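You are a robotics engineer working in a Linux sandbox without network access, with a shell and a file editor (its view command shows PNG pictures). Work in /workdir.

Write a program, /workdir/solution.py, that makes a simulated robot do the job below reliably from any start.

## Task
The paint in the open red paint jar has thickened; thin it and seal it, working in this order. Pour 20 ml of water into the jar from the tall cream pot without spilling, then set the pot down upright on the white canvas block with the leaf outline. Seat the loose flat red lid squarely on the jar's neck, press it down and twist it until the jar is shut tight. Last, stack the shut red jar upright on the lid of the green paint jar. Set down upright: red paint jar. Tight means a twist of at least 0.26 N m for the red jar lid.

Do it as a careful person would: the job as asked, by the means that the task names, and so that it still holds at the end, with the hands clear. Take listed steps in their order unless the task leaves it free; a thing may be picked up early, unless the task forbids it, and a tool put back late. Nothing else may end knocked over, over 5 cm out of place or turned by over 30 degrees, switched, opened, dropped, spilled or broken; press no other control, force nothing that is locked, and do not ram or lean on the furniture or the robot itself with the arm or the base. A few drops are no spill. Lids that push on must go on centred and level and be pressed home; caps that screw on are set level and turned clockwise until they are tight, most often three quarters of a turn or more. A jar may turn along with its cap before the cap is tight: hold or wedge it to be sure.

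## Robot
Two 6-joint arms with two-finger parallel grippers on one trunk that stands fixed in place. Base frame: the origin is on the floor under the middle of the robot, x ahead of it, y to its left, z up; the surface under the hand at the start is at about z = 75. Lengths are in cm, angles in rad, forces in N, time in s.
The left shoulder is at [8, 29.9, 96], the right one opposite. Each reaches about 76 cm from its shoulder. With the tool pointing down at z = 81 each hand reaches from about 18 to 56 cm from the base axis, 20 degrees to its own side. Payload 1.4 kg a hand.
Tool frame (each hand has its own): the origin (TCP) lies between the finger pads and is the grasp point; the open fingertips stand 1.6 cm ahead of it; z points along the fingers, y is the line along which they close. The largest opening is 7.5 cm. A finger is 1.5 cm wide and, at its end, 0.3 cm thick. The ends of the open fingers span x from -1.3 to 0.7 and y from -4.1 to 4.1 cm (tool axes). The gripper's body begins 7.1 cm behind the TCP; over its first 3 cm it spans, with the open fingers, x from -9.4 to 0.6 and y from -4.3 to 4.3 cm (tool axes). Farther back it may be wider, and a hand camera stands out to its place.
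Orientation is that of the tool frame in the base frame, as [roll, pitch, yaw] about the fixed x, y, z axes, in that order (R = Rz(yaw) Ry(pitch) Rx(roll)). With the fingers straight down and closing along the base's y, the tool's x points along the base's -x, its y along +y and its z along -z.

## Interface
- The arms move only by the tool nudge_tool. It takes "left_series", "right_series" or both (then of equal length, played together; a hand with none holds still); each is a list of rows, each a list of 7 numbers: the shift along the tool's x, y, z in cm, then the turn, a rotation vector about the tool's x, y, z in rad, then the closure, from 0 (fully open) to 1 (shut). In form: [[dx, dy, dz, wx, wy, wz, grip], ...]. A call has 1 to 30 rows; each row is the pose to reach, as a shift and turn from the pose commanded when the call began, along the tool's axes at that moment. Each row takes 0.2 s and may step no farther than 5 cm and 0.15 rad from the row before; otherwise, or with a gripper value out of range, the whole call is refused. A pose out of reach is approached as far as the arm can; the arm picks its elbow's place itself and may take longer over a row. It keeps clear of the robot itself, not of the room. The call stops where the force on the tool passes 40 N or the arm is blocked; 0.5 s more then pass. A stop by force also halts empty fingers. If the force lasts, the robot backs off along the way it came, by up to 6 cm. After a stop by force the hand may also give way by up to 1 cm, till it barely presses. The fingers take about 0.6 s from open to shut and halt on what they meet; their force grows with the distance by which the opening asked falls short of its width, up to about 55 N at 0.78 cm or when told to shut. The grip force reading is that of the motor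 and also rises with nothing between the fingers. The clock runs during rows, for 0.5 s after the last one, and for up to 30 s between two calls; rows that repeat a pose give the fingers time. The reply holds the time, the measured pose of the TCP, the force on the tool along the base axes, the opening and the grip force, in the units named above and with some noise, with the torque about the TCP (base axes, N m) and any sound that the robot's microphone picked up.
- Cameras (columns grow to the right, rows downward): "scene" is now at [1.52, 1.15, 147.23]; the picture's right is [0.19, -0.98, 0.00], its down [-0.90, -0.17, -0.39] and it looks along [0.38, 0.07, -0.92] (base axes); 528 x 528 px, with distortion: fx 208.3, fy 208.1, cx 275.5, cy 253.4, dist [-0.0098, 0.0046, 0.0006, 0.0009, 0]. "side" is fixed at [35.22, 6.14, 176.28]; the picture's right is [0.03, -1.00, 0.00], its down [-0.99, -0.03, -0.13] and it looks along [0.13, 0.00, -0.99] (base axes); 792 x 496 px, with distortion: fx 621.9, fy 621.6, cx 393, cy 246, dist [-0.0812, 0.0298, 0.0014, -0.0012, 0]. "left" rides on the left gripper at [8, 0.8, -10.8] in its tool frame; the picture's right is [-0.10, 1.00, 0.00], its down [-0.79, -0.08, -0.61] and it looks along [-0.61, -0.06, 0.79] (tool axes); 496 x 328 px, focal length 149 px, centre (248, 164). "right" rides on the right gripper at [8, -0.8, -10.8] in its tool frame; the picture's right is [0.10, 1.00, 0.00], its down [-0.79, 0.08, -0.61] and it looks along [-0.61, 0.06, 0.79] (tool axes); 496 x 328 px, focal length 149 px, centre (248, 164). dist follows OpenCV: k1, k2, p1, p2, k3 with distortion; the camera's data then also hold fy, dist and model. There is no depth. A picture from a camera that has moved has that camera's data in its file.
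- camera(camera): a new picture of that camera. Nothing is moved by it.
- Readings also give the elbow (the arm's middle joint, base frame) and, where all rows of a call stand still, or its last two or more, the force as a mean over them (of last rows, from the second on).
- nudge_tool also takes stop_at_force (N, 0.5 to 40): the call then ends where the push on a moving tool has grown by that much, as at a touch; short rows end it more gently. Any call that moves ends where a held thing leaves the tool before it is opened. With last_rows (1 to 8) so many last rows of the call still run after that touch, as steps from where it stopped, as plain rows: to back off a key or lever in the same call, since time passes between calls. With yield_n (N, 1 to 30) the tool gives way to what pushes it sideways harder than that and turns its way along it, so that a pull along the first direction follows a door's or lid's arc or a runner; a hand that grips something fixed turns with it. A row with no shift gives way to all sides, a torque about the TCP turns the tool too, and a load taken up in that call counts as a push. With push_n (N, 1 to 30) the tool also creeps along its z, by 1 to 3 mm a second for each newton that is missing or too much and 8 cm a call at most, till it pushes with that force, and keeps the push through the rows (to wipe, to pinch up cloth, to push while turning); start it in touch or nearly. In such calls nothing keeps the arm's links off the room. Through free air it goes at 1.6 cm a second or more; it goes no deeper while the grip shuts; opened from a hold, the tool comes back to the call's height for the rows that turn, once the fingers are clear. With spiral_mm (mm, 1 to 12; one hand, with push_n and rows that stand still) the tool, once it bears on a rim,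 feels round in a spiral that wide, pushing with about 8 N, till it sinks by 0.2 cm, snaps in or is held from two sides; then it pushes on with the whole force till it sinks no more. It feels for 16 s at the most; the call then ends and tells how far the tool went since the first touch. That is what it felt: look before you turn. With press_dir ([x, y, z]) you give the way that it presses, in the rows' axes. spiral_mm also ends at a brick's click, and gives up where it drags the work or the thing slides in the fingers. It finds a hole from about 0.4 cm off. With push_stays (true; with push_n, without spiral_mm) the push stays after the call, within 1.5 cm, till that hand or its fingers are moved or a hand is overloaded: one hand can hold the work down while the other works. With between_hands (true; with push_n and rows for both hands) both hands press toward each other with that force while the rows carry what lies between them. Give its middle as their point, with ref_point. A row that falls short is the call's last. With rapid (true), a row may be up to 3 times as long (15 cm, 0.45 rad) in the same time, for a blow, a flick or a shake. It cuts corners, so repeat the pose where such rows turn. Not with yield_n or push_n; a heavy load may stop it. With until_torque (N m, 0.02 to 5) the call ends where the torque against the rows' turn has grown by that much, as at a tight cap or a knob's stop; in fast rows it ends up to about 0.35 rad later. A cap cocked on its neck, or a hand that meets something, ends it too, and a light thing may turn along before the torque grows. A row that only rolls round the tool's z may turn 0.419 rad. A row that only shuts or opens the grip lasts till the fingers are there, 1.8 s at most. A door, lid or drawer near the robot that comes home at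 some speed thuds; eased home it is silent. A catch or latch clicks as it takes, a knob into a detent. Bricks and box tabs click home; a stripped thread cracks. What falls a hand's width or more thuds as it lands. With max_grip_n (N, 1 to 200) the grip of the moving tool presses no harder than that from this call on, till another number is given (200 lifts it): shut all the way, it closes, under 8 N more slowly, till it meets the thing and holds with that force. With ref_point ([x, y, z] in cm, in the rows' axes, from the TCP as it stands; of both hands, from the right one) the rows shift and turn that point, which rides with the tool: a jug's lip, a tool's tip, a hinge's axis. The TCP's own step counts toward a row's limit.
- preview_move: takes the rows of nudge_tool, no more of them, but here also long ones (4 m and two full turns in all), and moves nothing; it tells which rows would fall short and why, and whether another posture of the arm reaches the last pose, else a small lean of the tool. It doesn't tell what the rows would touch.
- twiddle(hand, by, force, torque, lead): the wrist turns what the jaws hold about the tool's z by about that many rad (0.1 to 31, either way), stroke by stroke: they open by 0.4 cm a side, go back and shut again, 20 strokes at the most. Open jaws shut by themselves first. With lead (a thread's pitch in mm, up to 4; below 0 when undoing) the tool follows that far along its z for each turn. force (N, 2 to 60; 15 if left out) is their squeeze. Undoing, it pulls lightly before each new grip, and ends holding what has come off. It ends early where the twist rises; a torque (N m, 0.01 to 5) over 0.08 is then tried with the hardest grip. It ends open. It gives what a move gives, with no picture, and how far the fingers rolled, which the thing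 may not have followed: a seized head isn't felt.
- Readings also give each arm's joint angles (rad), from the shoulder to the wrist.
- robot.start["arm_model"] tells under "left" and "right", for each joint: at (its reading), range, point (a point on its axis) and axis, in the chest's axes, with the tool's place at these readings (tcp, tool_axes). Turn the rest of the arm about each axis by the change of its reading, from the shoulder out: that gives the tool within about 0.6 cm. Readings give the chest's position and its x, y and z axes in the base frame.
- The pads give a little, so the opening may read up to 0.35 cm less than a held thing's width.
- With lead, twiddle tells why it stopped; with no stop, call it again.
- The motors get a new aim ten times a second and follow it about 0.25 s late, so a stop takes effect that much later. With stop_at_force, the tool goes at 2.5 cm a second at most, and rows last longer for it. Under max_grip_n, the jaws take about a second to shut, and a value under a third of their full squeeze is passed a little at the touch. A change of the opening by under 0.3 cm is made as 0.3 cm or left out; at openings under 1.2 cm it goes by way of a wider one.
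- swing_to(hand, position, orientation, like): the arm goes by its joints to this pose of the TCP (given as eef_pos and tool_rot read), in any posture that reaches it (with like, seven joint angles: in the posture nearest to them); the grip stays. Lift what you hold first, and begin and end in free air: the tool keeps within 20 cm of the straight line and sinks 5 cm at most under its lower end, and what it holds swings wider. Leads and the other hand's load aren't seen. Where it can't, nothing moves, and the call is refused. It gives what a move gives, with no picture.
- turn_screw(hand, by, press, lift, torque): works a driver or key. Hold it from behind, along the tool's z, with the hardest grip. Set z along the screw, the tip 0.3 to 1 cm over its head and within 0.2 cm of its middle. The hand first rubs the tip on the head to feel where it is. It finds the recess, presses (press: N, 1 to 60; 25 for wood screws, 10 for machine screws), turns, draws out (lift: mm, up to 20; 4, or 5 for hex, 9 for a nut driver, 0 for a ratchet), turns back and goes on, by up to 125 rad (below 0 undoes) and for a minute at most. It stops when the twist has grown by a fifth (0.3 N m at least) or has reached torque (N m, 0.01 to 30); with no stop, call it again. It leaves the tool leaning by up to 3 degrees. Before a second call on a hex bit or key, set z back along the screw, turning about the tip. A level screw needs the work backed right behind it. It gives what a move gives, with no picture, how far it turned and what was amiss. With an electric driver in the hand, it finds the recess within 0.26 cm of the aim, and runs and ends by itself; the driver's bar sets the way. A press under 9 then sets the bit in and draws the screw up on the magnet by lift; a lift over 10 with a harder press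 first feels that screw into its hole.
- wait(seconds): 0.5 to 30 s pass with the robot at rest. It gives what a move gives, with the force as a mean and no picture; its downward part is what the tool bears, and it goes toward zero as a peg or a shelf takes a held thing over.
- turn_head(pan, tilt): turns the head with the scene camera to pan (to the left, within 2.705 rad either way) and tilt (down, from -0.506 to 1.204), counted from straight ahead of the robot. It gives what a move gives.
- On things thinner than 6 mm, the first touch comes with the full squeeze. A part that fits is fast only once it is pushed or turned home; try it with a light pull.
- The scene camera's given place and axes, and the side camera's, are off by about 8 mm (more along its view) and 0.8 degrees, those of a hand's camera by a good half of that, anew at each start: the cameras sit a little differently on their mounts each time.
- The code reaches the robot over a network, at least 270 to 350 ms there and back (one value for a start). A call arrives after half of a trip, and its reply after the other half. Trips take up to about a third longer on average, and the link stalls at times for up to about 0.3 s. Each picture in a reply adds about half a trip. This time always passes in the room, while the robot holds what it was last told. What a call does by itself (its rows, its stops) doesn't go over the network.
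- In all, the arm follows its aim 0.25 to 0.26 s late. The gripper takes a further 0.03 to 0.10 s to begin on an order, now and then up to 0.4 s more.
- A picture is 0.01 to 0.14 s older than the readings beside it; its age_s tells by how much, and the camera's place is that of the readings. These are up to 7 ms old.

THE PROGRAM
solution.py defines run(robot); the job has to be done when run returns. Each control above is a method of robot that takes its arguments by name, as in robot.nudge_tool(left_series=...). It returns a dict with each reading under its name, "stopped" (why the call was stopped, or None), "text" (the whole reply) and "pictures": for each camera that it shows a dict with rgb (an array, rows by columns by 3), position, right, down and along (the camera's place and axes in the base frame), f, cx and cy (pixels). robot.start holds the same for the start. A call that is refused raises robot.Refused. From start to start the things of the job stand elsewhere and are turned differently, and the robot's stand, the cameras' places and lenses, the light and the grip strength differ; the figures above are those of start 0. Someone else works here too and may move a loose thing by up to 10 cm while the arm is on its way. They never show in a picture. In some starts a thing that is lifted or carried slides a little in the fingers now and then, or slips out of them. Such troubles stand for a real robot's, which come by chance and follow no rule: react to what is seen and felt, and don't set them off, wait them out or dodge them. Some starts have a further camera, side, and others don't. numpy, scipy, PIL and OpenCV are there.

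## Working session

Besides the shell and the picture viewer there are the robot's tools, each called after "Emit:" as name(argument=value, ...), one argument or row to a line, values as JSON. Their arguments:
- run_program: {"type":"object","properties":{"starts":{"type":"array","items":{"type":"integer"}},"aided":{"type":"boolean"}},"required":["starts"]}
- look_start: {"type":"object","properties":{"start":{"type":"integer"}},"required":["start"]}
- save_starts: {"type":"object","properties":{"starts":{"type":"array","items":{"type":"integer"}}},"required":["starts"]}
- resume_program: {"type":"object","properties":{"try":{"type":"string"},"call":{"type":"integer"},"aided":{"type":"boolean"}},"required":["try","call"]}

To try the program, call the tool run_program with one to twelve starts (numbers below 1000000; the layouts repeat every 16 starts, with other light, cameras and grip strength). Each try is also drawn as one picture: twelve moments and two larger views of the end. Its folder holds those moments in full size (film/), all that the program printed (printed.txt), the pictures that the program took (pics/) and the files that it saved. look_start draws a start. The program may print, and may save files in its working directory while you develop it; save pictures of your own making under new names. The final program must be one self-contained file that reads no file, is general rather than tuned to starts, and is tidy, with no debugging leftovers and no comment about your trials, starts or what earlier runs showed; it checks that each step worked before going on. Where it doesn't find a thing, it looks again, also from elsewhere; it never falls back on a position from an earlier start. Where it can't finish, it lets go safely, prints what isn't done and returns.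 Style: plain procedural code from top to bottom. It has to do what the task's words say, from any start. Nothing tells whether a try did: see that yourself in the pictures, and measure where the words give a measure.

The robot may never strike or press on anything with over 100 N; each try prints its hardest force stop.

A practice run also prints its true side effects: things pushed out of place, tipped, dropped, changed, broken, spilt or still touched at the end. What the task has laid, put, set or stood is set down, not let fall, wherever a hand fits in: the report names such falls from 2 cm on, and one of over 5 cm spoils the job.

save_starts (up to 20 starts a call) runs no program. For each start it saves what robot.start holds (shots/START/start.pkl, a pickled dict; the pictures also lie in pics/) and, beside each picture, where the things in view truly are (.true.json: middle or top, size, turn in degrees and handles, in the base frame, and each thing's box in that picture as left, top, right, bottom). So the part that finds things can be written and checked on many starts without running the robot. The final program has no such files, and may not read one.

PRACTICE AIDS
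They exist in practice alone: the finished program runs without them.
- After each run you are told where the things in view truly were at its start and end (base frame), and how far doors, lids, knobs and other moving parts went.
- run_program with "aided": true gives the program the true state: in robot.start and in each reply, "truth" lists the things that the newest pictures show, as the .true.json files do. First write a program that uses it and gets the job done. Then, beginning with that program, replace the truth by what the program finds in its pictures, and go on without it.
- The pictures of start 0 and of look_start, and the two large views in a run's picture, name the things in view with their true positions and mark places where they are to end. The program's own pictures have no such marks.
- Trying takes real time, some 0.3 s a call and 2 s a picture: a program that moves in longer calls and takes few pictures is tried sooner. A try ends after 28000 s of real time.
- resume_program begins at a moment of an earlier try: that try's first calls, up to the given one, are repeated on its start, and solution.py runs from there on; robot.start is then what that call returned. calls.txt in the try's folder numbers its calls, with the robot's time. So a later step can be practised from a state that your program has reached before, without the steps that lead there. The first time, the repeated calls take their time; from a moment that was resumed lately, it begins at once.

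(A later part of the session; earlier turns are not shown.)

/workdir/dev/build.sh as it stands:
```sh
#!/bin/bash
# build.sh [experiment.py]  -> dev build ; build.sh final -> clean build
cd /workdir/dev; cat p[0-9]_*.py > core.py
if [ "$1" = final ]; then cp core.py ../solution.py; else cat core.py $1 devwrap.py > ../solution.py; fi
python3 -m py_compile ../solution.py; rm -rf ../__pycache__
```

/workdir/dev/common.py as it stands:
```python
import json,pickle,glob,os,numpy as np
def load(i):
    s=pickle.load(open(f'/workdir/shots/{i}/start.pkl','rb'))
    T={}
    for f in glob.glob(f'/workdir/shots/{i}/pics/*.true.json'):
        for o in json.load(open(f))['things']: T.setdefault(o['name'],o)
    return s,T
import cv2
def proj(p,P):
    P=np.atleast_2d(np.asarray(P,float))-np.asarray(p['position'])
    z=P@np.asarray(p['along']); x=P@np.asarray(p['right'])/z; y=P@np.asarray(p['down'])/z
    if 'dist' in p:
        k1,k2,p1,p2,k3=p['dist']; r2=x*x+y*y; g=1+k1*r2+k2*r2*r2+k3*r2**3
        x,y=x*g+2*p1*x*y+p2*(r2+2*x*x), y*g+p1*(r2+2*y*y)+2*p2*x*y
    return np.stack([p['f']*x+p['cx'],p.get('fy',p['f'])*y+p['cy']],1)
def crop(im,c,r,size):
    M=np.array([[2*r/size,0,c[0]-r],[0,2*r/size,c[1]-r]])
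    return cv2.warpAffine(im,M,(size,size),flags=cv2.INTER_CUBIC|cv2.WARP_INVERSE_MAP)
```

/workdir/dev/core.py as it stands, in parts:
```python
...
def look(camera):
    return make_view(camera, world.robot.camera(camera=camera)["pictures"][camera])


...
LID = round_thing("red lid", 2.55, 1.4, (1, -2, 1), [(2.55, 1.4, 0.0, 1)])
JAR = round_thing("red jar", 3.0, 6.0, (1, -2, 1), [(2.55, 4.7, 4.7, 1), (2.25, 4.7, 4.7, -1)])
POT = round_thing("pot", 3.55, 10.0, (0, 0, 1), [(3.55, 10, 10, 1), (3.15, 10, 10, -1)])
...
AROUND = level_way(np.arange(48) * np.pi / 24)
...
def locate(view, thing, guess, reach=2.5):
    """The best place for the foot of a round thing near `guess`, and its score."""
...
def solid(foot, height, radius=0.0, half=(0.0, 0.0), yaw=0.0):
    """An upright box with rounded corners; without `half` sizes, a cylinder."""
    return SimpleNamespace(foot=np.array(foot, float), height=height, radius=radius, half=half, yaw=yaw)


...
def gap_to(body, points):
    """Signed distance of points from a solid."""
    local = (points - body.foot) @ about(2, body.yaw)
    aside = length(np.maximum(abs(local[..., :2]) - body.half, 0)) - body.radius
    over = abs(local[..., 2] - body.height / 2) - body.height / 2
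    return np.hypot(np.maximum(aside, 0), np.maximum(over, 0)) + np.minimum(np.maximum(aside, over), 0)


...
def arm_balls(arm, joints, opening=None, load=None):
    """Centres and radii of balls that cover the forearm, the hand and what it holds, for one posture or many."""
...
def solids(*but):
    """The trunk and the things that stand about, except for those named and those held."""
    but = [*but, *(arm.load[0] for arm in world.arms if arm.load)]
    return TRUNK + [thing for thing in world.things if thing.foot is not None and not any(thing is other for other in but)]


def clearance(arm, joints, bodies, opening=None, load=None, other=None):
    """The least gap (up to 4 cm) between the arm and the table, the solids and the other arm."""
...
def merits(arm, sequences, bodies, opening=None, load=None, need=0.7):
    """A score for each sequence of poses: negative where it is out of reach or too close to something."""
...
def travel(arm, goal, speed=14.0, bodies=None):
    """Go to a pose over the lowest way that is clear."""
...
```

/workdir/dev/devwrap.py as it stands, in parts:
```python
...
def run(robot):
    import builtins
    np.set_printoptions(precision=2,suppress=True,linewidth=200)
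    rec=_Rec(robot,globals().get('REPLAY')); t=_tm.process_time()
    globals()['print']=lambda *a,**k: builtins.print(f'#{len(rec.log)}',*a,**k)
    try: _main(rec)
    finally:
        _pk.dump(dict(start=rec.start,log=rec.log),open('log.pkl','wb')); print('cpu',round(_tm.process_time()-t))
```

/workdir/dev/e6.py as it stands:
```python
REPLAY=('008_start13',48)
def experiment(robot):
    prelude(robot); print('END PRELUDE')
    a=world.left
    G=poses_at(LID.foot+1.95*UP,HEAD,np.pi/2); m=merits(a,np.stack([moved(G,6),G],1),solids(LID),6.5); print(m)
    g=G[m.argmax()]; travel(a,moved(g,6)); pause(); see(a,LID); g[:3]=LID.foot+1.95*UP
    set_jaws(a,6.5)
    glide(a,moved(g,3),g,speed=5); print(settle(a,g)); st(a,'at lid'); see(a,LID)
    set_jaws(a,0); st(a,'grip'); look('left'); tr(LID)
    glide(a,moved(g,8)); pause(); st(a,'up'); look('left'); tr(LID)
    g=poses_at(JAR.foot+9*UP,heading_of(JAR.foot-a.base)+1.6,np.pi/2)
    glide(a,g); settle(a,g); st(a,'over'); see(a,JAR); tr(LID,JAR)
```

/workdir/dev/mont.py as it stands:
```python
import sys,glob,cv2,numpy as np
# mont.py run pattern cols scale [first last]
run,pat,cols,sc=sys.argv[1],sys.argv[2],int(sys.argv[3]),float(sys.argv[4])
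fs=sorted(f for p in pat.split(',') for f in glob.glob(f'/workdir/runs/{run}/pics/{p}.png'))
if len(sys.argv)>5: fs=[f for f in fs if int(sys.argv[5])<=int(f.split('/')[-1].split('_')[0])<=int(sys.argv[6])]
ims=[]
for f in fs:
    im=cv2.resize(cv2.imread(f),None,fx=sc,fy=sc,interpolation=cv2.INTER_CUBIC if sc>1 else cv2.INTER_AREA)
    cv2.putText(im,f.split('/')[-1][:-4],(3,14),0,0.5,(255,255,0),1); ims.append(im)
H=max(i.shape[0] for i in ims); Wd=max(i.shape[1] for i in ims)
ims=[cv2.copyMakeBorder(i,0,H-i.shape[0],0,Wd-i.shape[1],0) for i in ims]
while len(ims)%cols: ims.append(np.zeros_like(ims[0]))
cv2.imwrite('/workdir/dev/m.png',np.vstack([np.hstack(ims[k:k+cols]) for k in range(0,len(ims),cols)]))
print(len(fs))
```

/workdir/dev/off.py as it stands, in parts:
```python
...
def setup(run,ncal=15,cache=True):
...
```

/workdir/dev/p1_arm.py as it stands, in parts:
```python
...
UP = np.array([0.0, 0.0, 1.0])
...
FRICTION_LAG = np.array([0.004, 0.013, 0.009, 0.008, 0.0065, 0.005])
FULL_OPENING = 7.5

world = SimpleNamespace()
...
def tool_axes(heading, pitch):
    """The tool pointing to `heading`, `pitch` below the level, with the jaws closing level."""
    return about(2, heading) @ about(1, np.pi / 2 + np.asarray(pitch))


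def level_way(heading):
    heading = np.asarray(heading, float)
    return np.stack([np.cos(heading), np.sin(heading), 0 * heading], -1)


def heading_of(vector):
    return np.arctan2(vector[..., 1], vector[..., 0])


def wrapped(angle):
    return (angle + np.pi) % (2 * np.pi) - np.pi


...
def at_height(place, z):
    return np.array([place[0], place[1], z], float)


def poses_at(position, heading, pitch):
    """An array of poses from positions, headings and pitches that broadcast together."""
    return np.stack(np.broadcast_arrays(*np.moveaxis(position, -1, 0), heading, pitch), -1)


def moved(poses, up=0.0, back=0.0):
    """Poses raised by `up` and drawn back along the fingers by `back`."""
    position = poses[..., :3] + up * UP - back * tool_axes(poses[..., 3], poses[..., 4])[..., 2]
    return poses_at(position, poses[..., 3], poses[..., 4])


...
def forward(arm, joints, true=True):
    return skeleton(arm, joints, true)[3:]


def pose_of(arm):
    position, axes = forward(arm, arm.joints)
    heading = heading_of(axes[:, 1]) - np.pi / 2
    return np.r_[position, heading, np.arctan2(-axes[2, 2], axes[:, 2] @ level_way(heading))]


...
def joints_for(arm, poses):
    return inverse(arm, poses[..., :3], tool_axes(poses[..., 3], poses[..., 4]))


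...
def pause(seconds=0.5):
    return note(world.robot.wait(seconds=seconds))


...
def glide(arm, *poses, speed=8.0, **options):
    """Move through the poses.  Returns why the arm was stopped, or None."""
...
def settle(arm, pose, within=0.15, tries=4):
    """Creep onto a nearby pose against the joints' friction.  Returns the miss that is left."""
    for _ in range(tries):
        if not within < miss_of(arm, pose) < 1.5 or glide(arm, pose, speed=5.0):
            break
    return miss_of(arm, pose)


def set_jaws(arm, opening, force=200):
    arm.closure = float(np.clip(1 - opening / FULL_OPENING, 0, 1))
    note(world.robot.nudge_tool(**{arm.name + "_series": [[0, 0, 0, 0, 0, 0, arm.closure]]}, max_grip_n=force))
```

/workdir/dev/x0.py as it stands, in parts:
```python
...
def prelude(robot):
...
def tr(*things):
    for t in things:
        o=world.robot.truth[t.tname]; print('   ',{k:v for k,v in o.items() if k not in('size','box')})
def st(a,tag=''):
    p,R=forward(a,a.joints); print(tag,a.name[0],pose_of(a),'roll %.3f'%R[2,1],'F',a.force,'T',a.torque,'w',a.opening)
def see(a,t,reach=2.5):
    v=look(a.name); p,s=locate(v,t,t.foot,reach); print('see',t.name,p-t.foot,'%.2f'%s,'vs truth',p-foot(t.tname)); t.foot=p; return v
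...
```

View /workdir/dev/m.png

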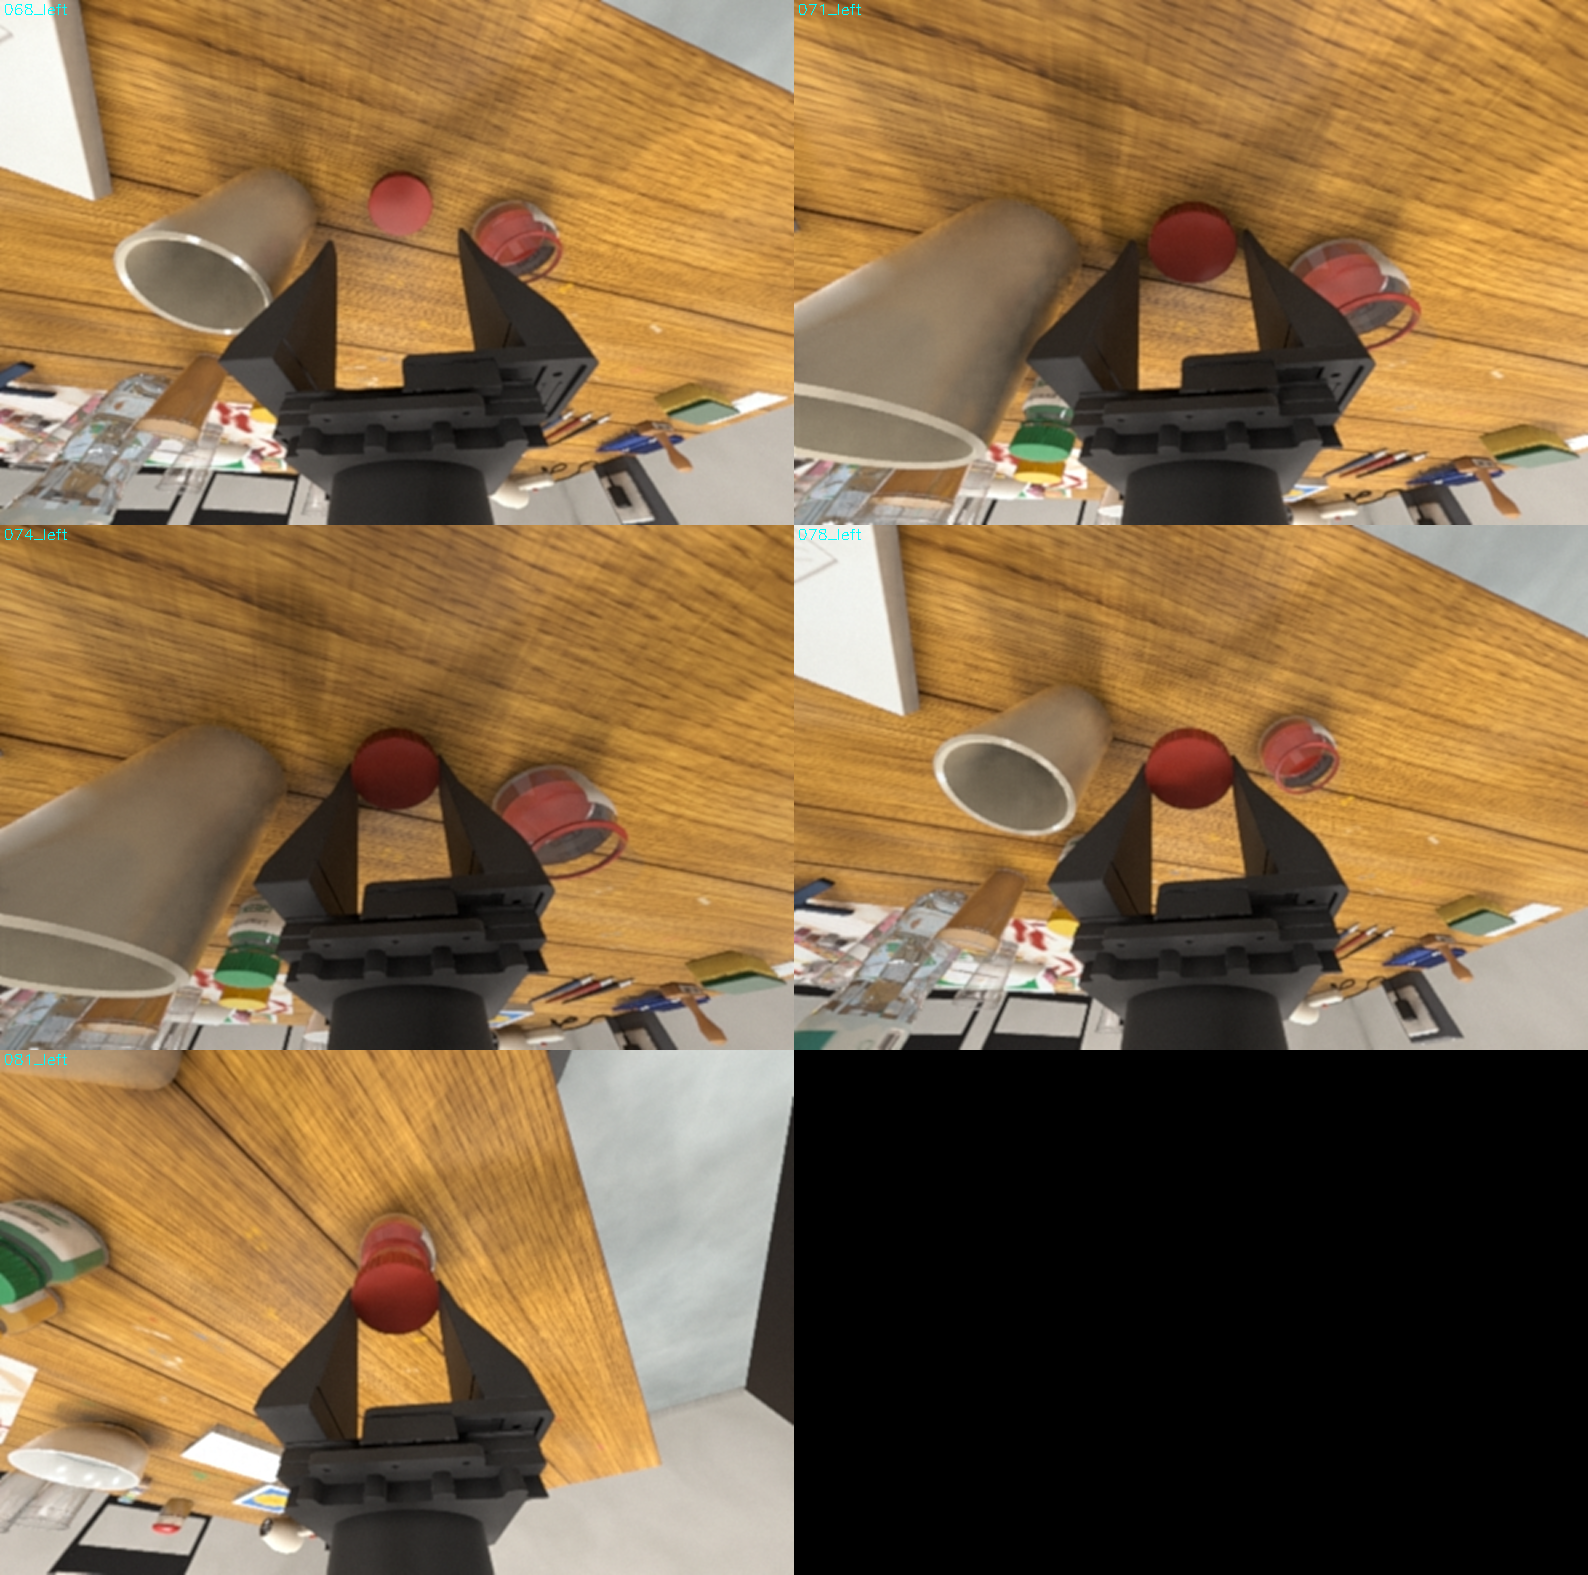

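```bash
cd /workdir/dev; cat >> e6.py <<'EOF'
    g=moved(g,5); g[:3]+=3*level_way(g[3]); g[3]+=.2; glide(a,g); pause(); v=see(a,JAR)
    p,R=forward(a,v.joints); f,s=locate(v,LID,p-1.9*UP,1.0); off=R.T@(f-p); print('in hand',off,s)
    g=poses_at(JAR.foot+(6.5+1.9)*UP-at_height(f-p,0),g[3],np.pi/2)
    glide(a,g); print(settle(a,g,.08)); st(a,'over'); look('left'); tr(LID,JAR)
    glide(a,moved(g,-1.3),speed=2); st(a,'down'); look('left'); tr(LID,JAR)
    robot.nudge_tool(left_series=[[0,0,0,0,0,0,1]]*8,push_n=10); pause(); st(a,'pushed'); look('left'); tr(LID,JAR)
    for k in range(6):
        g[2]=pose_of(a)[2]; g[3]-=.6
        glide(a,g,speed=16,push_n=10,until_torque=.4); st(a,'tw'); look('left'); tr(LID,JAR)
EOF
sed -i "s/REPLAY=.*/REPLAY=('009_start13',62)/" e6.py; cat x0.py e6.py > e.py; ./build.sh e.py
```

```text
(no output)
```

Emit:
resume_program(
  try="009_start13",
  call=62,
  aided=true,
)

```text
start 13: the program ran to its end; ended at 170 s after 26 calls; force stops 0; side effects: jar red/cap is still touched; picture: runs/010_start13/film.png
truly, at the start (base frame, cm): brush pot middle [40.4, -11.2, 80.0], turned -41.0 degrees; red paint jar middle [37.1, 8.5, 78.0], turned -173.0 degrees; leaf canvas block middle [34.2, -31.2, 75.8], turned 76.0 degrees; green paint jar middle [58.0, -9.3, 78.0], turned -45.0 degrees; red jar lid middle [37.0, -1.3, 75.7], turned 180.0 degrees; green jar lid middle [58.0, -9.3, 80.6], turned -45.0 degrees
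truly, at the end (base frame, cm): brush pot middle [40.4, -11.2, 80.0], turned -41.0 degrees; red paint jar middle [37.1, 8.3, 78.0], turned 179.0 degrees; leaf canvas block middle [34.2, -31.2, 75.8], turned 76.0 degrees; green paint jar middle [58.0, -9.3, 78.0], turned -45.0 degrees; red jar lid middle [37.1, 8.3, 80.7], turned 20.0 degrees; green jar lid middle [58.0, -9.3, 80.6], turned -45.0 degrees; yellow jar lid middle [68.0, -10.5, 80.6], turned -36.0 degrees; yellow paint jar middle [68.0, -10.5, 78.0], turned -36.0 degrees; juice cup middle [68.6, -21.0, 79.9], turned 180.0 degrees
0], 'yaw': -133.0, 'tilt': 1, 'foot_top_z': [80.2, 81.7]}
#73     {'name': 'red paint jar', 'centre': [37.1, 8.5, 78.0], 'yaw': -173.0, 'tilt': 1, 'foot_top_z': [75.0, 81.1]}
#75 pushed l [36.96  7.67 81.91  1.18  1.57] roll -0.001 F [ 1.2 -0.1  9.9] T [0.33 0.05 0.05] w 4.93
#76     {'name': 'red jar lid', 'centre': [37.1, 8.5, 81.0], 'yaw': -133.0, 'tilt': 0, 'foot_top_z': [80.2, 81.7]}
#76     {'name': 'red paint jar', 'centre': [37.1, 8.4, 78.0], 'yaw': -173.0, 'tilt': 0, 'foot_top_z': [75.0, 81.0]}
#77 tw l [36.92  7.64 81.87  0.58  1.58] roll -0.006 F [-3.2  1.8 11.6] T [ 0.31 -0.09  0.09] w 4.93
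#78     {'name': 'red jar lid', 'centre': [37.1, 8.5, 80.9], 'yaw': -166.0, 'tilt': 1, 'foot_top_z': [80.2, 81.7]}
#78     {'name': 'red paint jar', 'centre': [37.1, 8.4, 78.0], 'yaw': -174.0, 'tilt': 1, 'foot_top_z': [75.0, 81.1]}
#79 tw l [36.92  7.64 81.83 -0.02  1.57] roll -0.007 F [-2.8  1.2 11.6] T [0.21 0.02 0.06] w 4.93
#80     {'name': 'red jar lid', 'centre': [37.1, 8.4, 80.9], 'yaw': 159.0, 'tilt': 0, 'foot_top_z': [80.1, 81.6]}
#80     {'name': 'red paint jar', 'centre': [37.1, 8.4, 78.0], 'yaw': -175.0, 'tilt': 0, 'foot_top_z': [75.0, 81.0]}
#81 tw l [36.95  7.62 81.8  -0.62  1.57] roll -0.002 F [-3.4  3.  11.2] T [-0.03 -0.01  0.11] w 4.93
#82     {'name': 'red jar lid', 'centre': [37.1, 8.4, 80.8], 'yaw': 125.0, 'tilt': 0, 'foot_top_z': [80.1, 81.5]}
#82     {'name': 'red paint jar', 'centre': [37.1, 8.4, 78.0], 'yaw': -176.0, 'tilt': 0, 'foot_top_z': [75.0, 81.0]}
#83 tw l [36.95  7.61 81.81 -1.22  1.57] roll 0.005 F [ 2.6 -2.1 13.1] T [-0.15  0.23  0.1 ] w 4.93
#84     {'name': 'red jar lid', 'centre': [37.1, 8.4, 80.8], 'yaw': 90.0, 'tilt': 0, 'foot_top_z': [80.1, 81.5]}
#84     {'name': 'red paint jar', 'centre': [37.1, 8.4, 78.0], 'yaw': -177.0, 'tilt': 0, 'foot_top_z': [75.0, 81.0]}
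#85 tw l [37.03  7.61 81.8  -1.82  1.58] roll 0.016 F [ 0.7 -1.2 13.6] T [-0.18  0.35  0.08] w 4.93
#86     {'name': 'red jar lid', 'centre': [37.0, 8.3, 80.8], 'yaw': 56.0, 'tilt': 1, 'foot_top_z': [80.0, 81.6]}
#86     {'name': 'red paint jar', 'centre': [37.1, 8.3, 78.0], 'yaw': -179.0, 'tilt': 1, 'foot_top_z': [75.0, 81.1]}
#87 tw l [37.1   7.54 81.73 -2.43  1.58] roll 0.011 F [-0.4 -2.1 12.6] T [0.   0.47 0.05] w 4.93
#88     {'name': 'red jar lid', 'centre': [37.1, 8.3, 80.7], 'yaw': 20.0, 'tilt': 1, 'foot_top_z': [80.0, 81.5]}
#88     {'name': 'red paint jar', 'centre': [37.1, 8.3, 78.0], 'yaw': 179.0, 'tilt': 1, 'foot_top_z': [75.0, 81.1]}
#88 cpu 12
```

```bash
cd /workdir/dev; python3 - <<'EOF'
s=open('x0.py').read()
s=s.replace("""    for t in things:
        o=world.robot.truth[t.tname]; print('   ',{k:v for k,v in o.items() if k not in('size','box')})""","""    T=world.robot.truth; print('   ',*[f"{t.name} {T[t.tname]['centre']} y{T[t.tname]['yaw']:.0f} t{T[t.tname]['tilt']} "+str({k:v for k,v in T[t.tname].items() if k not in('size','box','name','centre','yaw','tilt','foot_top_z')} or '') for t in things])""")
open('x0.py','w').write(s)
s=open('devwrap.py').read()
s=s.replace("globals()['print']=lambda *a,**k: builtins.print(f'#{len(rec.log)}',*a,**k)","globals()['print']=lambda *a,**k: len(rec.log)>=len(rec.old) and builtins.print(f'#{len(rec.log)}',*a,**k)")
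open('devwrap.py','w').write(s)
EOF
cat >> e6.py <<'EOF'
    print(robot.log[-2]['reply']['text'])
    set_jaws(a,6.6); g[3]+=3.0; g[2]=pose_of(a)[2]; glide(a,moved(g,.1),speed=16); settle(a,g); set_jaws(a,0); st(a,'regrip'); look('left'); tr(LID,JAR)
    for k in range(10):
        g[2]=pose_of(a)[2]; g[3]-=.3
        glide(a,g,speed=8,push_n=28); pause(); st(a,'tw'); look('left'); tr(LID,JAR)
EOF
sed -i "s/REPLAY=.*/REPLAY=('010_start13',88)/" e6.py; cat x0.py e6.py > e.py; ./build.sh e.py
```

```text
(no output)
```

Emit:
resume_program(
  try="010_start13",
  call=88,
  aided=true,
)

```text
start 13: the program ran to its end; ended at 235 s after 36 calls; force stops 0; side effects: jar red/cap is still touched; picture: runs/011_start13/film.png
truly, at the start (base frame, cm): brush pot middle [40.4, -11.2, 80.0], turned -41.0 degrees; red paint jar middle [37.1, 8.5, 78.0], turned -173.0 degrees; leaf canvas block middle [34.2, -31.2, 75.8], turned 76.0 degrees; green paint jar middle [58.0, -9.3, 78.0], turned -45.0 degrees; red jar lid middle [37.0, -1.3, 75.7], turned 180.0 degrees; green jar lid middle [58.0, -9.3, 80.6], turned -45.0 degrees
truly, at the end (base frame, cm): brush pot middle [40.4, -11.2, 80.0], turned -41.0 degrees; red paint jar middle [36.8, 7.4, 78.0], turned 61.0 degrees; leaf canvas block middle [34.2, -31.2, 75.8], turned 76.0 degrees; green paint jar middle [58.0, -9.3, 78.0], turned -45.0 degrees; red jar lid middle [36.7, 7.5, 80.7], turned -152.0 degrees; green jar lid middle [58.0, -9.3, 80.6], turned -45.0 degrees; yellow jar lid middle [68.0, -10.5, 80.6], turned -36.0 degrees; yellow paint jar middle [68.0, -10.5, 78.0], turned -36.0 degrees; juice cup middle [68.6, -21.0, 79.9], turned 180.0 degrees
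8, 19.7, 118.6]
right_eef_pos: [21.63, -43.79, 97.59]
right_tool_rot: [3.126, 0.325, 2.442]
right_ft_force: [-0.1, 0.0, 0.0]
right_ft_torque: [0.0, 0.01, 0.02]
right_gripper_width: 7.51
right_gripper_force: 0.1
right_joint angles: [-0.738, -0.382, 0.0, 2.142, 1.056, 1.543, -0.037]
right_elbow: [0.2, -24.7, 120.5]
left joints allow a turn about the tool's z of: [0.349, -3.84]
chest position: [-0.03, -0.03, 96.0]
chest axes: [[1.0, 0.0, 0.0002], [0.0, 1.0, 0.0], [-0.0002, 0.0, 1.0]]
head pan, tilt: [-0.002, 0.998]
#93 regrip l [37.01  7.51 81.83  0.58  1.57] roll -0.007 F [ 0.  -0.1  0. ] T [-0.04  0.04 -0.03] w 4.96
#94     red lid [37.2, 8.3, 80.7] y21 t0  red jar [37.2, 8.3, 78.0] y179 t0 
#96 tw l [36.98  7.47 81.64  0.28  1.58] roll -0.019 F [-2.3  1.1 21. ] T [0.48 0.01 0.08] w 4.96
#97     red lid [37.2, 8.3, 80.7] y4 t1  red jar [37.2, 8.2, 78.0] y175 t1 
#99 tw l [37.    7.44 81.56 -0.02  1.58] roll -0.014 F [-2.   1.5 27. ] T [0.47 0.05 0.09] w 4.96
#100     red lid [37.2, 8.2, 80.7] y-13 t1  red jar [37.2, 8.2, 78.0] y174 t1 
#102 tw l [36.94  7.42 81.51 -0.32  1.57] roll -0.003 F [-0.9  0.5 29. ] T [0.13 0.06 0.14] w 4.96
#103     red lid [37.2, 8.2, 80.7] y-31 t0  red jar [37.2, 8.2, 78.0] y173 t0 
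#105 tw l [36.92  7.4  81.49 -0.62  1.57] roll -0.004 F [ 0.2 -0.4 29.8] T [0.07 0.1  0.16] w 4.96
#106     red lid [37.1, 8.1, 80.6] y-48 t0  red jar [37.1, 8.1, 78.0] y165 t0 
#108 tw l [36.81  7.34 81.48 -0.93  1.55] roll 0.003 F [-0.3 -2.5 28.1] T [-0.03  0.42  0.12] w 4.96
#109     red lid [36.9, 7.9, 80.7] y-66 t1  red jar [37.0, 7.9, 78.0] y147 t0 
#111 tw l [36.7   7.12 81.43 -1.23  1.55] roll 0.008 F [-0.9 -2.3 29. ] T [-0.1   0.49  0.14] w 4.96
#112     red lid [36.9, 7.5, 80.7] y-83 t1  red jar [36.9, 7.5, 78.0] y130 t1 
#114 tw l [36.62  6.84 81.45 -1.53  1.55] roll 0.008 F [-3.9 -2.5 29.2] T [-0.13  0.5   0.21] w 4.96
#115     red lid [36.7, 7.2, 80.7] y-101 t1  red jar [36.8, 7.2, 78.0] y112 t1 
#117 tw l [36.44  6.78 81.43 -1.84  1.55] roll 0.007 F [-5.  -4.3 29.5] T [-0.2   0.59  0.22] w 4.96
#118     red lid [36.5, 7.1, 80.7] y-118 t1  red jar [36.6, 7.1, 78.0] y95 t1 
#120 tw l [36.47  6.96 81.37 -2.13  1.55] roll 0.009 F [-6.2 -6.2 29.4] T [-0.06  0.73  0.21] w 4.96
#121     red lid [36.5, 7.3, 80.7] y-135 t1  red jar [36.6, 7.2, 78.0] y78 t1 
#123 tw l [36.69  7.16 81.29 -2.43  1.56] roll 0.012 F [-7.  -5.6 28.3] T [-0.04  0.82  0.23] w 4.96
#124     red lid [36.7, 7.5, 80.7] y-152 t2  red jar [36.7, 7.4, 78.0] y61 t1 
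#124 cpu 12
```

```bash
cd /workdir; cut -c1-400 runs/011_start13/printed.txt | head -40
```

```text
#88     red lid [37.1, 8.3, 80.7] y20 t1  red jar [37.1, 8.3, 78.0] y179 t1 
#88 time_s: 169.3
left_eef_pos: [37.26, 8.8, 81.77]
left_tool_rot: [-3.129, -0.019, 0.762]
left_ft_force: [-0.4, -2.1, 12.6]
left_ft_torque: [0.0, 0.47, 0.05]
left_gripper_width: 4.93
left_gripper_force: 54.0
left_joint angles: [0.721, 0.543, 0.0, 1.803, 0.806, 1.592, -1.658]
left_elbow: [17.8, 19.7, 118.6]
right_eef_pos: [21.63, -43.79, 97.59]
right_tool_rot: [3.126, 0.325, 2.442]
right_ft_force: [-0.1, 0.0, 0.0]
right_ft_torque: [0.0, 0.01, 0.02]
right_gripper_width: 7.51
right_gripper_force: 0.1
right_joint angles: [-0.738, -0.382, 0.0, 2.142, 1.056, 1.543, -0.037]
right_elbow: [0.2, -24.7, 120.5]
left joints allow a turn about the tool's z of: [0.349, -3.84]
chest position: [-0.03, -0.03, 96.0]
chest axes: [[1.0, 0.0, 0.0002], [0.0, 1.0, 0.0], [-0.0002, 0.0, 1.0]]
head pan, tilt: [-0.002, 0.998]
#93 regrip l [37.01  7.51 81.83  0.58  1.57] roll -0.007 F [ 0.  -0.1  0. ] T [-0.04  0.04 -0.03] w 4.96
#94     red lid [37.2, 8.3, 80.7] y21 t0  red jar [37.2, 8.3, 78.0] y179 t0 
#96 tw l [36.98  7.47 81.64  0.28  1.58] roll -0.019 F [-2.3  1.1 21. ] T [0.48 0.01 0.08] w 4.96
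#97     red lid [37.2, 8.3, 80.7] y4 t1  red jar [37.2, 8.2, 78.0] y175 t1 
#99 tw l [37.    7.44 81.56 -0.02  1.58] roll -0.014 F [-2.   1.5 27. ] T [0.47 0.05 0.09] w 4.96
#100     red lid [37.2, 8.2, 80.7] y-13 t1  red jar [37.2, 8.2, 78.0] y174 t1 
#102 tw l [36.94  7.42 81.51 -0.32  1.57] roll -0.003 F [-0.9  0.5 29. ] T [0.13 0.06 0.14] w 4.96
#103     red lid [37.2, 8.2, 80.7] y-31 t0  red jar [37.2, 8.2, 78.0] y173 t0 
#105 tw l [36.92  7.4  81.49 -0.62  1.57] roll -0.004 F [ 0.2 -0.4 29.8] T [0.07 0.1  0.16] w 4.96
#106     red lid [37.1, 8.1, 80.6] y-48 t0  red jar [37.1, 8.1, 78.0] y165 t0 
#108 tw l [36.81  7.34 81.48 -0.93  1.55] roll 0.003 F [-0.3 -2.5 28.1] T [-0.03  0.42  0.12] w 4.96
#109     red lid [36.9, 7.9, 80.7] y-66 t1  red jar [37.0, 7.9, 78.0] y147 t0 
#111 tw l [36.7   7.12 81.43 -1.23  1.55] roll 0.008 F [-0.9 -2.3 29. ] T [-0.1   0.49  0.14] w 4.96
#112     red lid [36.9, 7.5, 80.7] y-83 t1  red jar [36.9, 7.5, 78.0] y130 t1 
#114 tw l [36.62  6.84 81.45 -1.53  1.55] roll 0.008 F [-3.9 -2.5 29.2] T [-0.13  0.5   0.21] w 4.96
#115     red lid [36.7, 7.2, 80.7] y-101 t1  red jar [36.8, 7.2, 78.0] y112 t1 
#117 tw l [36.44  6.78 81.43 -1.84  1.55] roll 0.007 F [-5.  -4.3 29.5] T [-0.2   0.59  0.22] w 4.96
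#118     red lid [36.5, 7.1, 80.7] y-118 t1  red jar [36.6, 7.1, 78.0] y95 t1 
```

```bash
cd /workdir/dev
cat > p5_pour.py <<'EOF'
# ---------------------------------------------------------------- pouring

def pouring_poses(jar_foot, heading, grip_pitch, grip_height, tilt):
    """Poses that tip the pot forward by `tilt`, its lip low over the jar's mouth and its wall clear of the jar."""
    stem = POT.height - grip_height
    ahead = -0.8 - 3.2 * np.clip(1 - tilt / 0.6, 0, 1) - stem * np.sin(tilt) - POT.radius * np.cos(tilt)
    up = JAR.height + 0.8 + 4.8 * np.cos(tilt) ** 2 - stem * np.cos(tilt) + POT.radius * np.sin(tilt)
    return poses_at(jar_foot + ahead[..., None] * level_way(heading) + up[..., None] * UP, heading, grip_pitch + tilt)


def watching_pose(arm, jar_foot, other):
    """A pose from which the arm's camera sees into the jar past the balls of the `other` arm, or None."""
    side, distance, rise, askew, pitch = [grid.ravel() for grid in np.meshgrid(
        HEADINGS, (14, 17, 20, 24), (0.5, 0.62), (-0.7, -0.35, 0, 0.35, 0.7), (0.6, 0.8, 1.0))]
    target = jar_foot + 3.5 * UP
    sight = np.cos(rise)[:, None] * level_way(side) - np.sin(rise)[:, None] * UP
    axes = tool_axes(side + askew, pitch)
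    poses = poses_at(target - distance[:, None] * sight - axes @ arm.mount[0], side + askew, pitch)
    ray = (sight[:, None] @ axes @ arm.mount[1])[:, 0]
    joints, room = joints_for(arm, poses)
    centres, radii = other[0].reshape(-1, 3), np.resize(other[1], other[0][..., 0].size)
    costs = distance / 6 + abs(askew) + 4 * np.maximum(0.25 - room, 0)
    usable = np.flatnonzero((room > 0.06) & (abs(ray[:, 0] / ray[:, 2]) < 1.0) & (abs(ray[:, 1] / ray[:, 2] + 0.52) < 0.25))
    for n in usable[np.argsort(costs[usable])]:
        marks = jar_foot + 2.7 * AROUND[::6] + 2.5 * UP
        lines = np.linspace(marks, target - distance[n] * sight[n], 20)[1:].reshape(-1, 3)
        hidden = min((cdist(lines, centres) - radii).min(), *(gap_to(body, lines).min() for body in solids(JAR))) < 0.8
        if not hidden and clearance(arm, joints[n], solids(), other=other) > 2.0:
            return poses[n]
    return None


EOF
sed -i 's/^FULL_OPENING = 7.5/FULL_OPENING = 7.5\nHEADINGS = np.arange(-18, 18) * np.pi \/ 18/' p1_arm.py
cat > t8.py <<'EOF'
from off import *
D,V,T=setup('008_start13'); a=world.right; a.offsets*=0
for gp in(.55,.7,.85):
  print('grip',gp)
  for r in range(30,58,3):
    jar=at_height(a.base+r*level_way(.7),75); t=np.linspace(0,1.5,8)
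    P=pouring_poses(jar,(.7+HEADINGS)[:,None],gp,5.5,t); room=joints_for(a,P)[1].min(1)
    print(r,''.join('#' if x>.2 else '+' if x>.05 else '.' for x in room))
print('grasp at z 80.5 / 83.3')
for z,p in((80.5,.55),(80.5,.7),(80.5,.85),(83.3,.15),(83.3,.3)):
  print(z,p)
  for r in range(20,76,6):
    room=joints_for(a,poses_at(at_height(a.base+r*level_way(.7),z),.7+HEADINGS,p))[1]
    print(r,''.join('#' if x>.2 else '+' if x>.05 else '.' for x in room))
print(a.limits)
EOF
./build.sh e.py; python3 t8.py | pr -3 -t -w 150
```

```text
calibration: 105 pairs of pictures agree within 0 51 ....................................	    44 .........###################........
grip 0.55					  54 ....................................	    50 .........+#################+........
30 ............+##+.....+##+...........		  57 ....................................	    56 ...........+#############+..........
33 ............###+.....+###...........		  grasp at z 80.5 / 83.3			    62 ..............#########.............
36 ...........+###++...++###+..........		  80.5 0.55					    68 ....................................
39 ...........+#+++.....+++#+..........		  20 ............#+.........+#...........	    74 ....................................
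42 ...........#++.........++#..........		  26 ...........###+.......+###..........	    83.3 0.15
45 ...........+.............+..........		  32 ..........+#####+++++#####+.........	    20 ..............+.......+.............
48 ....................................		  38 ..........#################.........	    26 .............+.........+............
51 ....................................		  44 ..........#################.........	    32 ............+#.........#+...........
54 ....................................		  50 ..........#################.........	    38 ............+#+.......+#+...........
57 ....................................		  56 ...........###############..........	    44 ...........++##+.....+##++..........
grip 0.7					  62 .............###########............	    50 ...........+#####+++#####+..........
30 ...........+###++...++###+..........		  68 ...............#######..............	    56 ...........+#############+..........
33 ...........+##+++...+++##+..........		  74 ....................................	    62 ............#############...........
36 ...........##++.......++##..........		  80.5 0.7					    68 .............###########............
39 ..........+#+...........+#+.........		  20 ...........##++.......++##..........	    74 ................#####...............
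42 ..........++.............++.........		  26 ..........+####++...++####+.........	    83.3 0.3
45 ..........+...............+.........		  32 ..........#################.........	    20 .............++.......++............
48 ..........+...............+.........		  38 .........+#################+........	    26 ............##+.......+##...........
51 ....................................		  44 .........+#################+........	    32 ...........+###++...++###+..........
54 ....................................		  50 ..........#################.........	    38 ...........######+++######..........
57 ....................................		  56 ...........###############..........	    44 ...........###############..........
grip 0.85					  62 .............###########............	    50 ...........###############..........
30 ..........+##++.......++##+.........		  68 .................###................	    56 ...........###############..........
33 ..........+##+.........+##+.........		  74 ....................................	    62 ............#############...........
36 ..........+#+...........+#+.........		  80.5 0.85					    68 ..............#########.............
39 ..........#+.............+#.........		  20 ..........####++.....++####.........	    74 .................###................
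42 ..........#+.............+#.........		  26 .........+#######+++#######+........	    [[-2.58 -1.54  0.03 -1.54  0.03 -2.06]
45 .........++...............++........		  32 .........+#################+........	     [ 3.02  2.06  3.05	 1.54  3.11  2.06]]
48 ....................................		  38 .........###################........
```

```bash
cd /workdir/dev; cat > t8.py <<'EOF'
from off import *
D,V,T=setup('008_start13'); a=world.right; a.offsets*=0
for r in (40,44,48):
 for gp in(.55,.75):
  print('grip',gp,'r',r)
  for t in np.arange(0,1.6,.25):
    jar=at_height(a.base+r*level_way(.7),75)
    P=pouring_poses(jar,(.7+HEADINGS),gp,5.5,np.array(t)); room=joints_for(a,P)[1]
    print('%.2f'%t,''.join('#' if x>.2 else '+' if x>.05 else '.' for x in room))
EOF
python3 t8.py | pr -3 -t -w 150
```

```text
grip 0.55 r 40					  grip 0.55 r 44				    grip 0.55 r 48
0.00 ...........######+++######..........	  0.00 ...........###############..........	    0.00 ...........###############..........
0.25 ..........+###############+.........	  0.25 ..........#################.........	    0.25 ..........#################.........
0.50 .........+#################+........	  0.50 .........###################........	    0.50 .........+#################+........
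0.75 ........+###################+.......	  0.75 ........+###################+.......	    0.75 ........+###################+.......
1.00 .......+#####################+......	  1.00 .......+#####################+......	    1.00 .......+#####################+......
1.25 .......+#####################+......	  1.25 .......+##########+##########+......	    1.25 .......+####+++.......+++####+......
1.50 ......+######++.......++######+.....	  1.50 .......#####+...........+#####......	    1.50 .......###+...............+###......
grip 0.75 r 40					  grip 0.75 r 44				    grip 0.75 r 48
0.00 ..........+###############+.........	  0.00 ..........+###############+.........	    0.00 ..........#################.........
0.25 .........+#################+........	  0.25 .........+#################+........	    0.25 .........+#################+........
0.50 ........+###################+.......	  0.50 ........+###################+.......	    0.50 ........+###################+.......
0.75 .......+#####################+......	  0.75 .......+#####################+......	    0.75 .......+#####################+......
1.00 .......+#####################+......	  1.00 .......+#####################+......	    1.00 .......+######+++++++++######+......
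1.25 .......#######+++++++++#######......	  1.25 .......#####++.........++#####......	    1.25 .......####+.............+####......
1.50 ......+#####+...........+#####+.....	  1.50 ......+####+.............+####+.....	    1.50 .......###.................###......
```

```bash
cd /workdir/dev; cat > e7.py <<'EOF'
REPLAY=('008_start13',48)
def experiment(robot):
    prelude(robot); a=world.right; L=world.left
    G=poses_at(POT.foot+5.5*UP,HEADINGS,.7); core=solid(POT.foot,10,2.4)
    m=merits(a,np.stack([moved(G,back=8),moved(G,back=4),G],1),solids(POT)+[core],7.5); m-=.1*abs(wrapped(HEADINGS-heading_of(POT.foot-a.base))); print(m)
    g=G[m.argmax()]; travel(a,moved(g,back=8)); pause(); see(a,POT); g[:3]=POT.foot+5.5*UP
    glide(a,moved(g,back=4.5),speed=5); settle(a,moved(g,back=4.5),.1); look('right'); glide(a,moved(g,back=2),g,speed=4); print(settle(a,g)); st(a,'at pot'); look('right'); tr(POT)
    set_jaws(a,0); st(a,'grip'); look('right'); tr(POT)
    p,R=forward(a,a.joints); a.load=(POT,(R.T@(-5.5*UP),R.T))
    glide(a,moved(g,2),speed=4); pause(); st(a,'up'); look('right'); tr(POT)
    t=np.linspace(0,1.5,11); b=heading_of(JAR.foot-a.base)
    h0,k=[x.ravel() for x in np.meshgrid(np.arange(-1.5,1.6,.1),(0,.25,.5))]
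    H=b+h0[:,None]+np.sign(h0)[:,None]*k[:,None]*t
    P=pouring_poses(JAR.foot,H,.7,5.5,t); m=merits(a,P,solids(JAR))
    for n in np.argsort(-m)[:12]:
        w=watching_pose(L,JAR.foot,arm_balls(a,joints_for(a,P[n,4:])[0])) if m[n]>0 else None
        print(h0[n],k[n],m[n],w)
        if w is not None: break
    pour=lambda t: pouring_poses(JAR.foot,b+h0[n]+np.sign(h0[n])*k[n]*t,.7,5.5,np.array(t))
    travel(L,w); pause(); see(L,JAR)
    travel(a,pour(0),speed=6); st(a,'ready'); look('left'); tr(POT,JAR)
    glide(a,*P[n,1:5],speed=4); settle(a,pour(.6)); st(a,'t .6'); look('left'); tr(POT,JAR); print('PRE')
EOF
cat x0.py e7.py > e.py; ./build.sh e.py
```

```text
(no output)
```

Emit:
resume_program(
  try="008_start13",
  call=48,
  aided=true,
)

```text
start 13: the program crashed; ended at 129 s after 20 calls; force stops 0; side effects: brush pot is still touched; picture: runs/012_start13/film.png
truly, at the start (base frame, cm): brush pot middle [40.4, -11.2, 80.0], turned -41.0 degrees; red paint jar middle [37.1, 8.5, 78.0], turned -173.0 degrees; leaf canvas block middle [34.2, -31.2, 75.8], turned 76.0 degrees; green paint jar middle [58.0, -9.3, 78.0], turned -45.0 degrees; red jar lid middle [37.0, -1.3, 75.7], turned 180.0 degrees; green jar lid middle [58.0, -9.3, 80.6], turned -45.0 degrees
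truly, at the end (base frame, cm): brush pot middle [39.1, -12.0, 80.5], turned -41.0 degrees; red paint jar middle [37.1, 8.5, 78.0], turned -173.0 degrees; leaf canvas block middle [34.2, -31.2, 75.8], turned 76.0 degrees; green paint jar middle [58.0, -9.3, 78.0], turned -45.0 degrees; red jar lid middle [37.0, -1.3, 75.7], turned 180.0 degrees; green jar lid middle [58.0, -9.3, 80.6], turned -45.0 degrees; yellow jar lid middle [68.0, -10.5, 80.6], turned -36.0 degrees; yellow paint jar middle [68.0, -10.5, 78.0], turned -36.0 degrees; juice cup middle [68.6, -21.0, 79.9], turned 180.0 degrees; sponge middle [58.0, 57.0, 76.6]; water bottle middle [78.2, -30.6, 89.4], turned 158.0 degrees
#48 calibration: 105 pairs of pictures agree within 0.50 px
#48 [-9.27 -9.28 -9.3  -9.31 -9.29 -9.28 -9.26 -9.24 -9.22 -9.21 -9.19 -9.17 -9.15  0.91  1.33  1.35  1.37  1.39  1.4   1.42  1.44  1.45  1.43  1.41  1.39  1.38  1.36  1.34  1.33  0.52 -9.16 -9.18 -9.2
 -9.21 -9.23 -9.25]
#51 see pot [-1.72 -1.02  0.  ] 0.11 vs truth [-2.3  -2.02  0.  ]
#62 0.18294662457285996
#62 at pot r [ 38.01 -13.27  80.35   0.52   0.7 ] roll -0.000 F [-0.7 -0.2  1.3] T [0.02 0.01 0.01] w 7.51
#63     pot [40.4, -11.2, 80.0] y-41 t0 
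#64 grip r [ 37.98 -13.27  80.35   0.52   0.7 ] roll -0.001 F [-0.5  0.6  0.2] T [-0.02 -0.02  0.01] w 6.79
#65     pot [40.4, -11.3, 80.0] y-41 t0 
#67 up r [ 36.8  -14.03  81.06   0.52   0.77] roll 0.005 F [-0.4 -0.1 -5.7] T [ 0.    0.02 -0.03] w 6.79
#68     pot [39.1, -12.0, 80.5] y-41 t4 
#68 -1.4 0.25 1.0444314728040178 None
#68 -1.4 0.0 0.5874198703632504 None
#68 -1.2999999999999998 0.0 -9.0 None
#68 -1.5 0.0 -9.0 None
#68 -1.0999999999999996 0.0 -9.0 None
#68 -0.9999999999999996 0.0 -9.0 None
#68 -0.8999999999999995 0.0 -9.0 None
#68 -1.1999999999999997 0.0 -9.0 None
#68 -0.6999999999999993 0.0 -9.0 None
#68 -0.5999999999999992 0.0 -9.0 None
#68 -0.4999999999999991 0.0 -9.0 None
#68 -0.399999999999999 0.0 -9.0 None
#68 cpu 15
Traceback (most recent call last):
  File "solution.py", line 695, in run
    try: _main(rec)
         ~~~~~^^^^^
  File "solution.py", line 655, in experiment
    travel(L,w); pause(); see(L,JAR)
    ~~~~~~^^^^^
  File "solution.py", line 554, in travel
    z = min(here[2], goal[2]) + rise
                     ~~~~^^^
TypeError: 'NoneType' object is not subscriptable
```

```bash
cd /workdir/dev; python3 mont.py 012_start13 '*_right' 3 0.9
```

```text
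5
```

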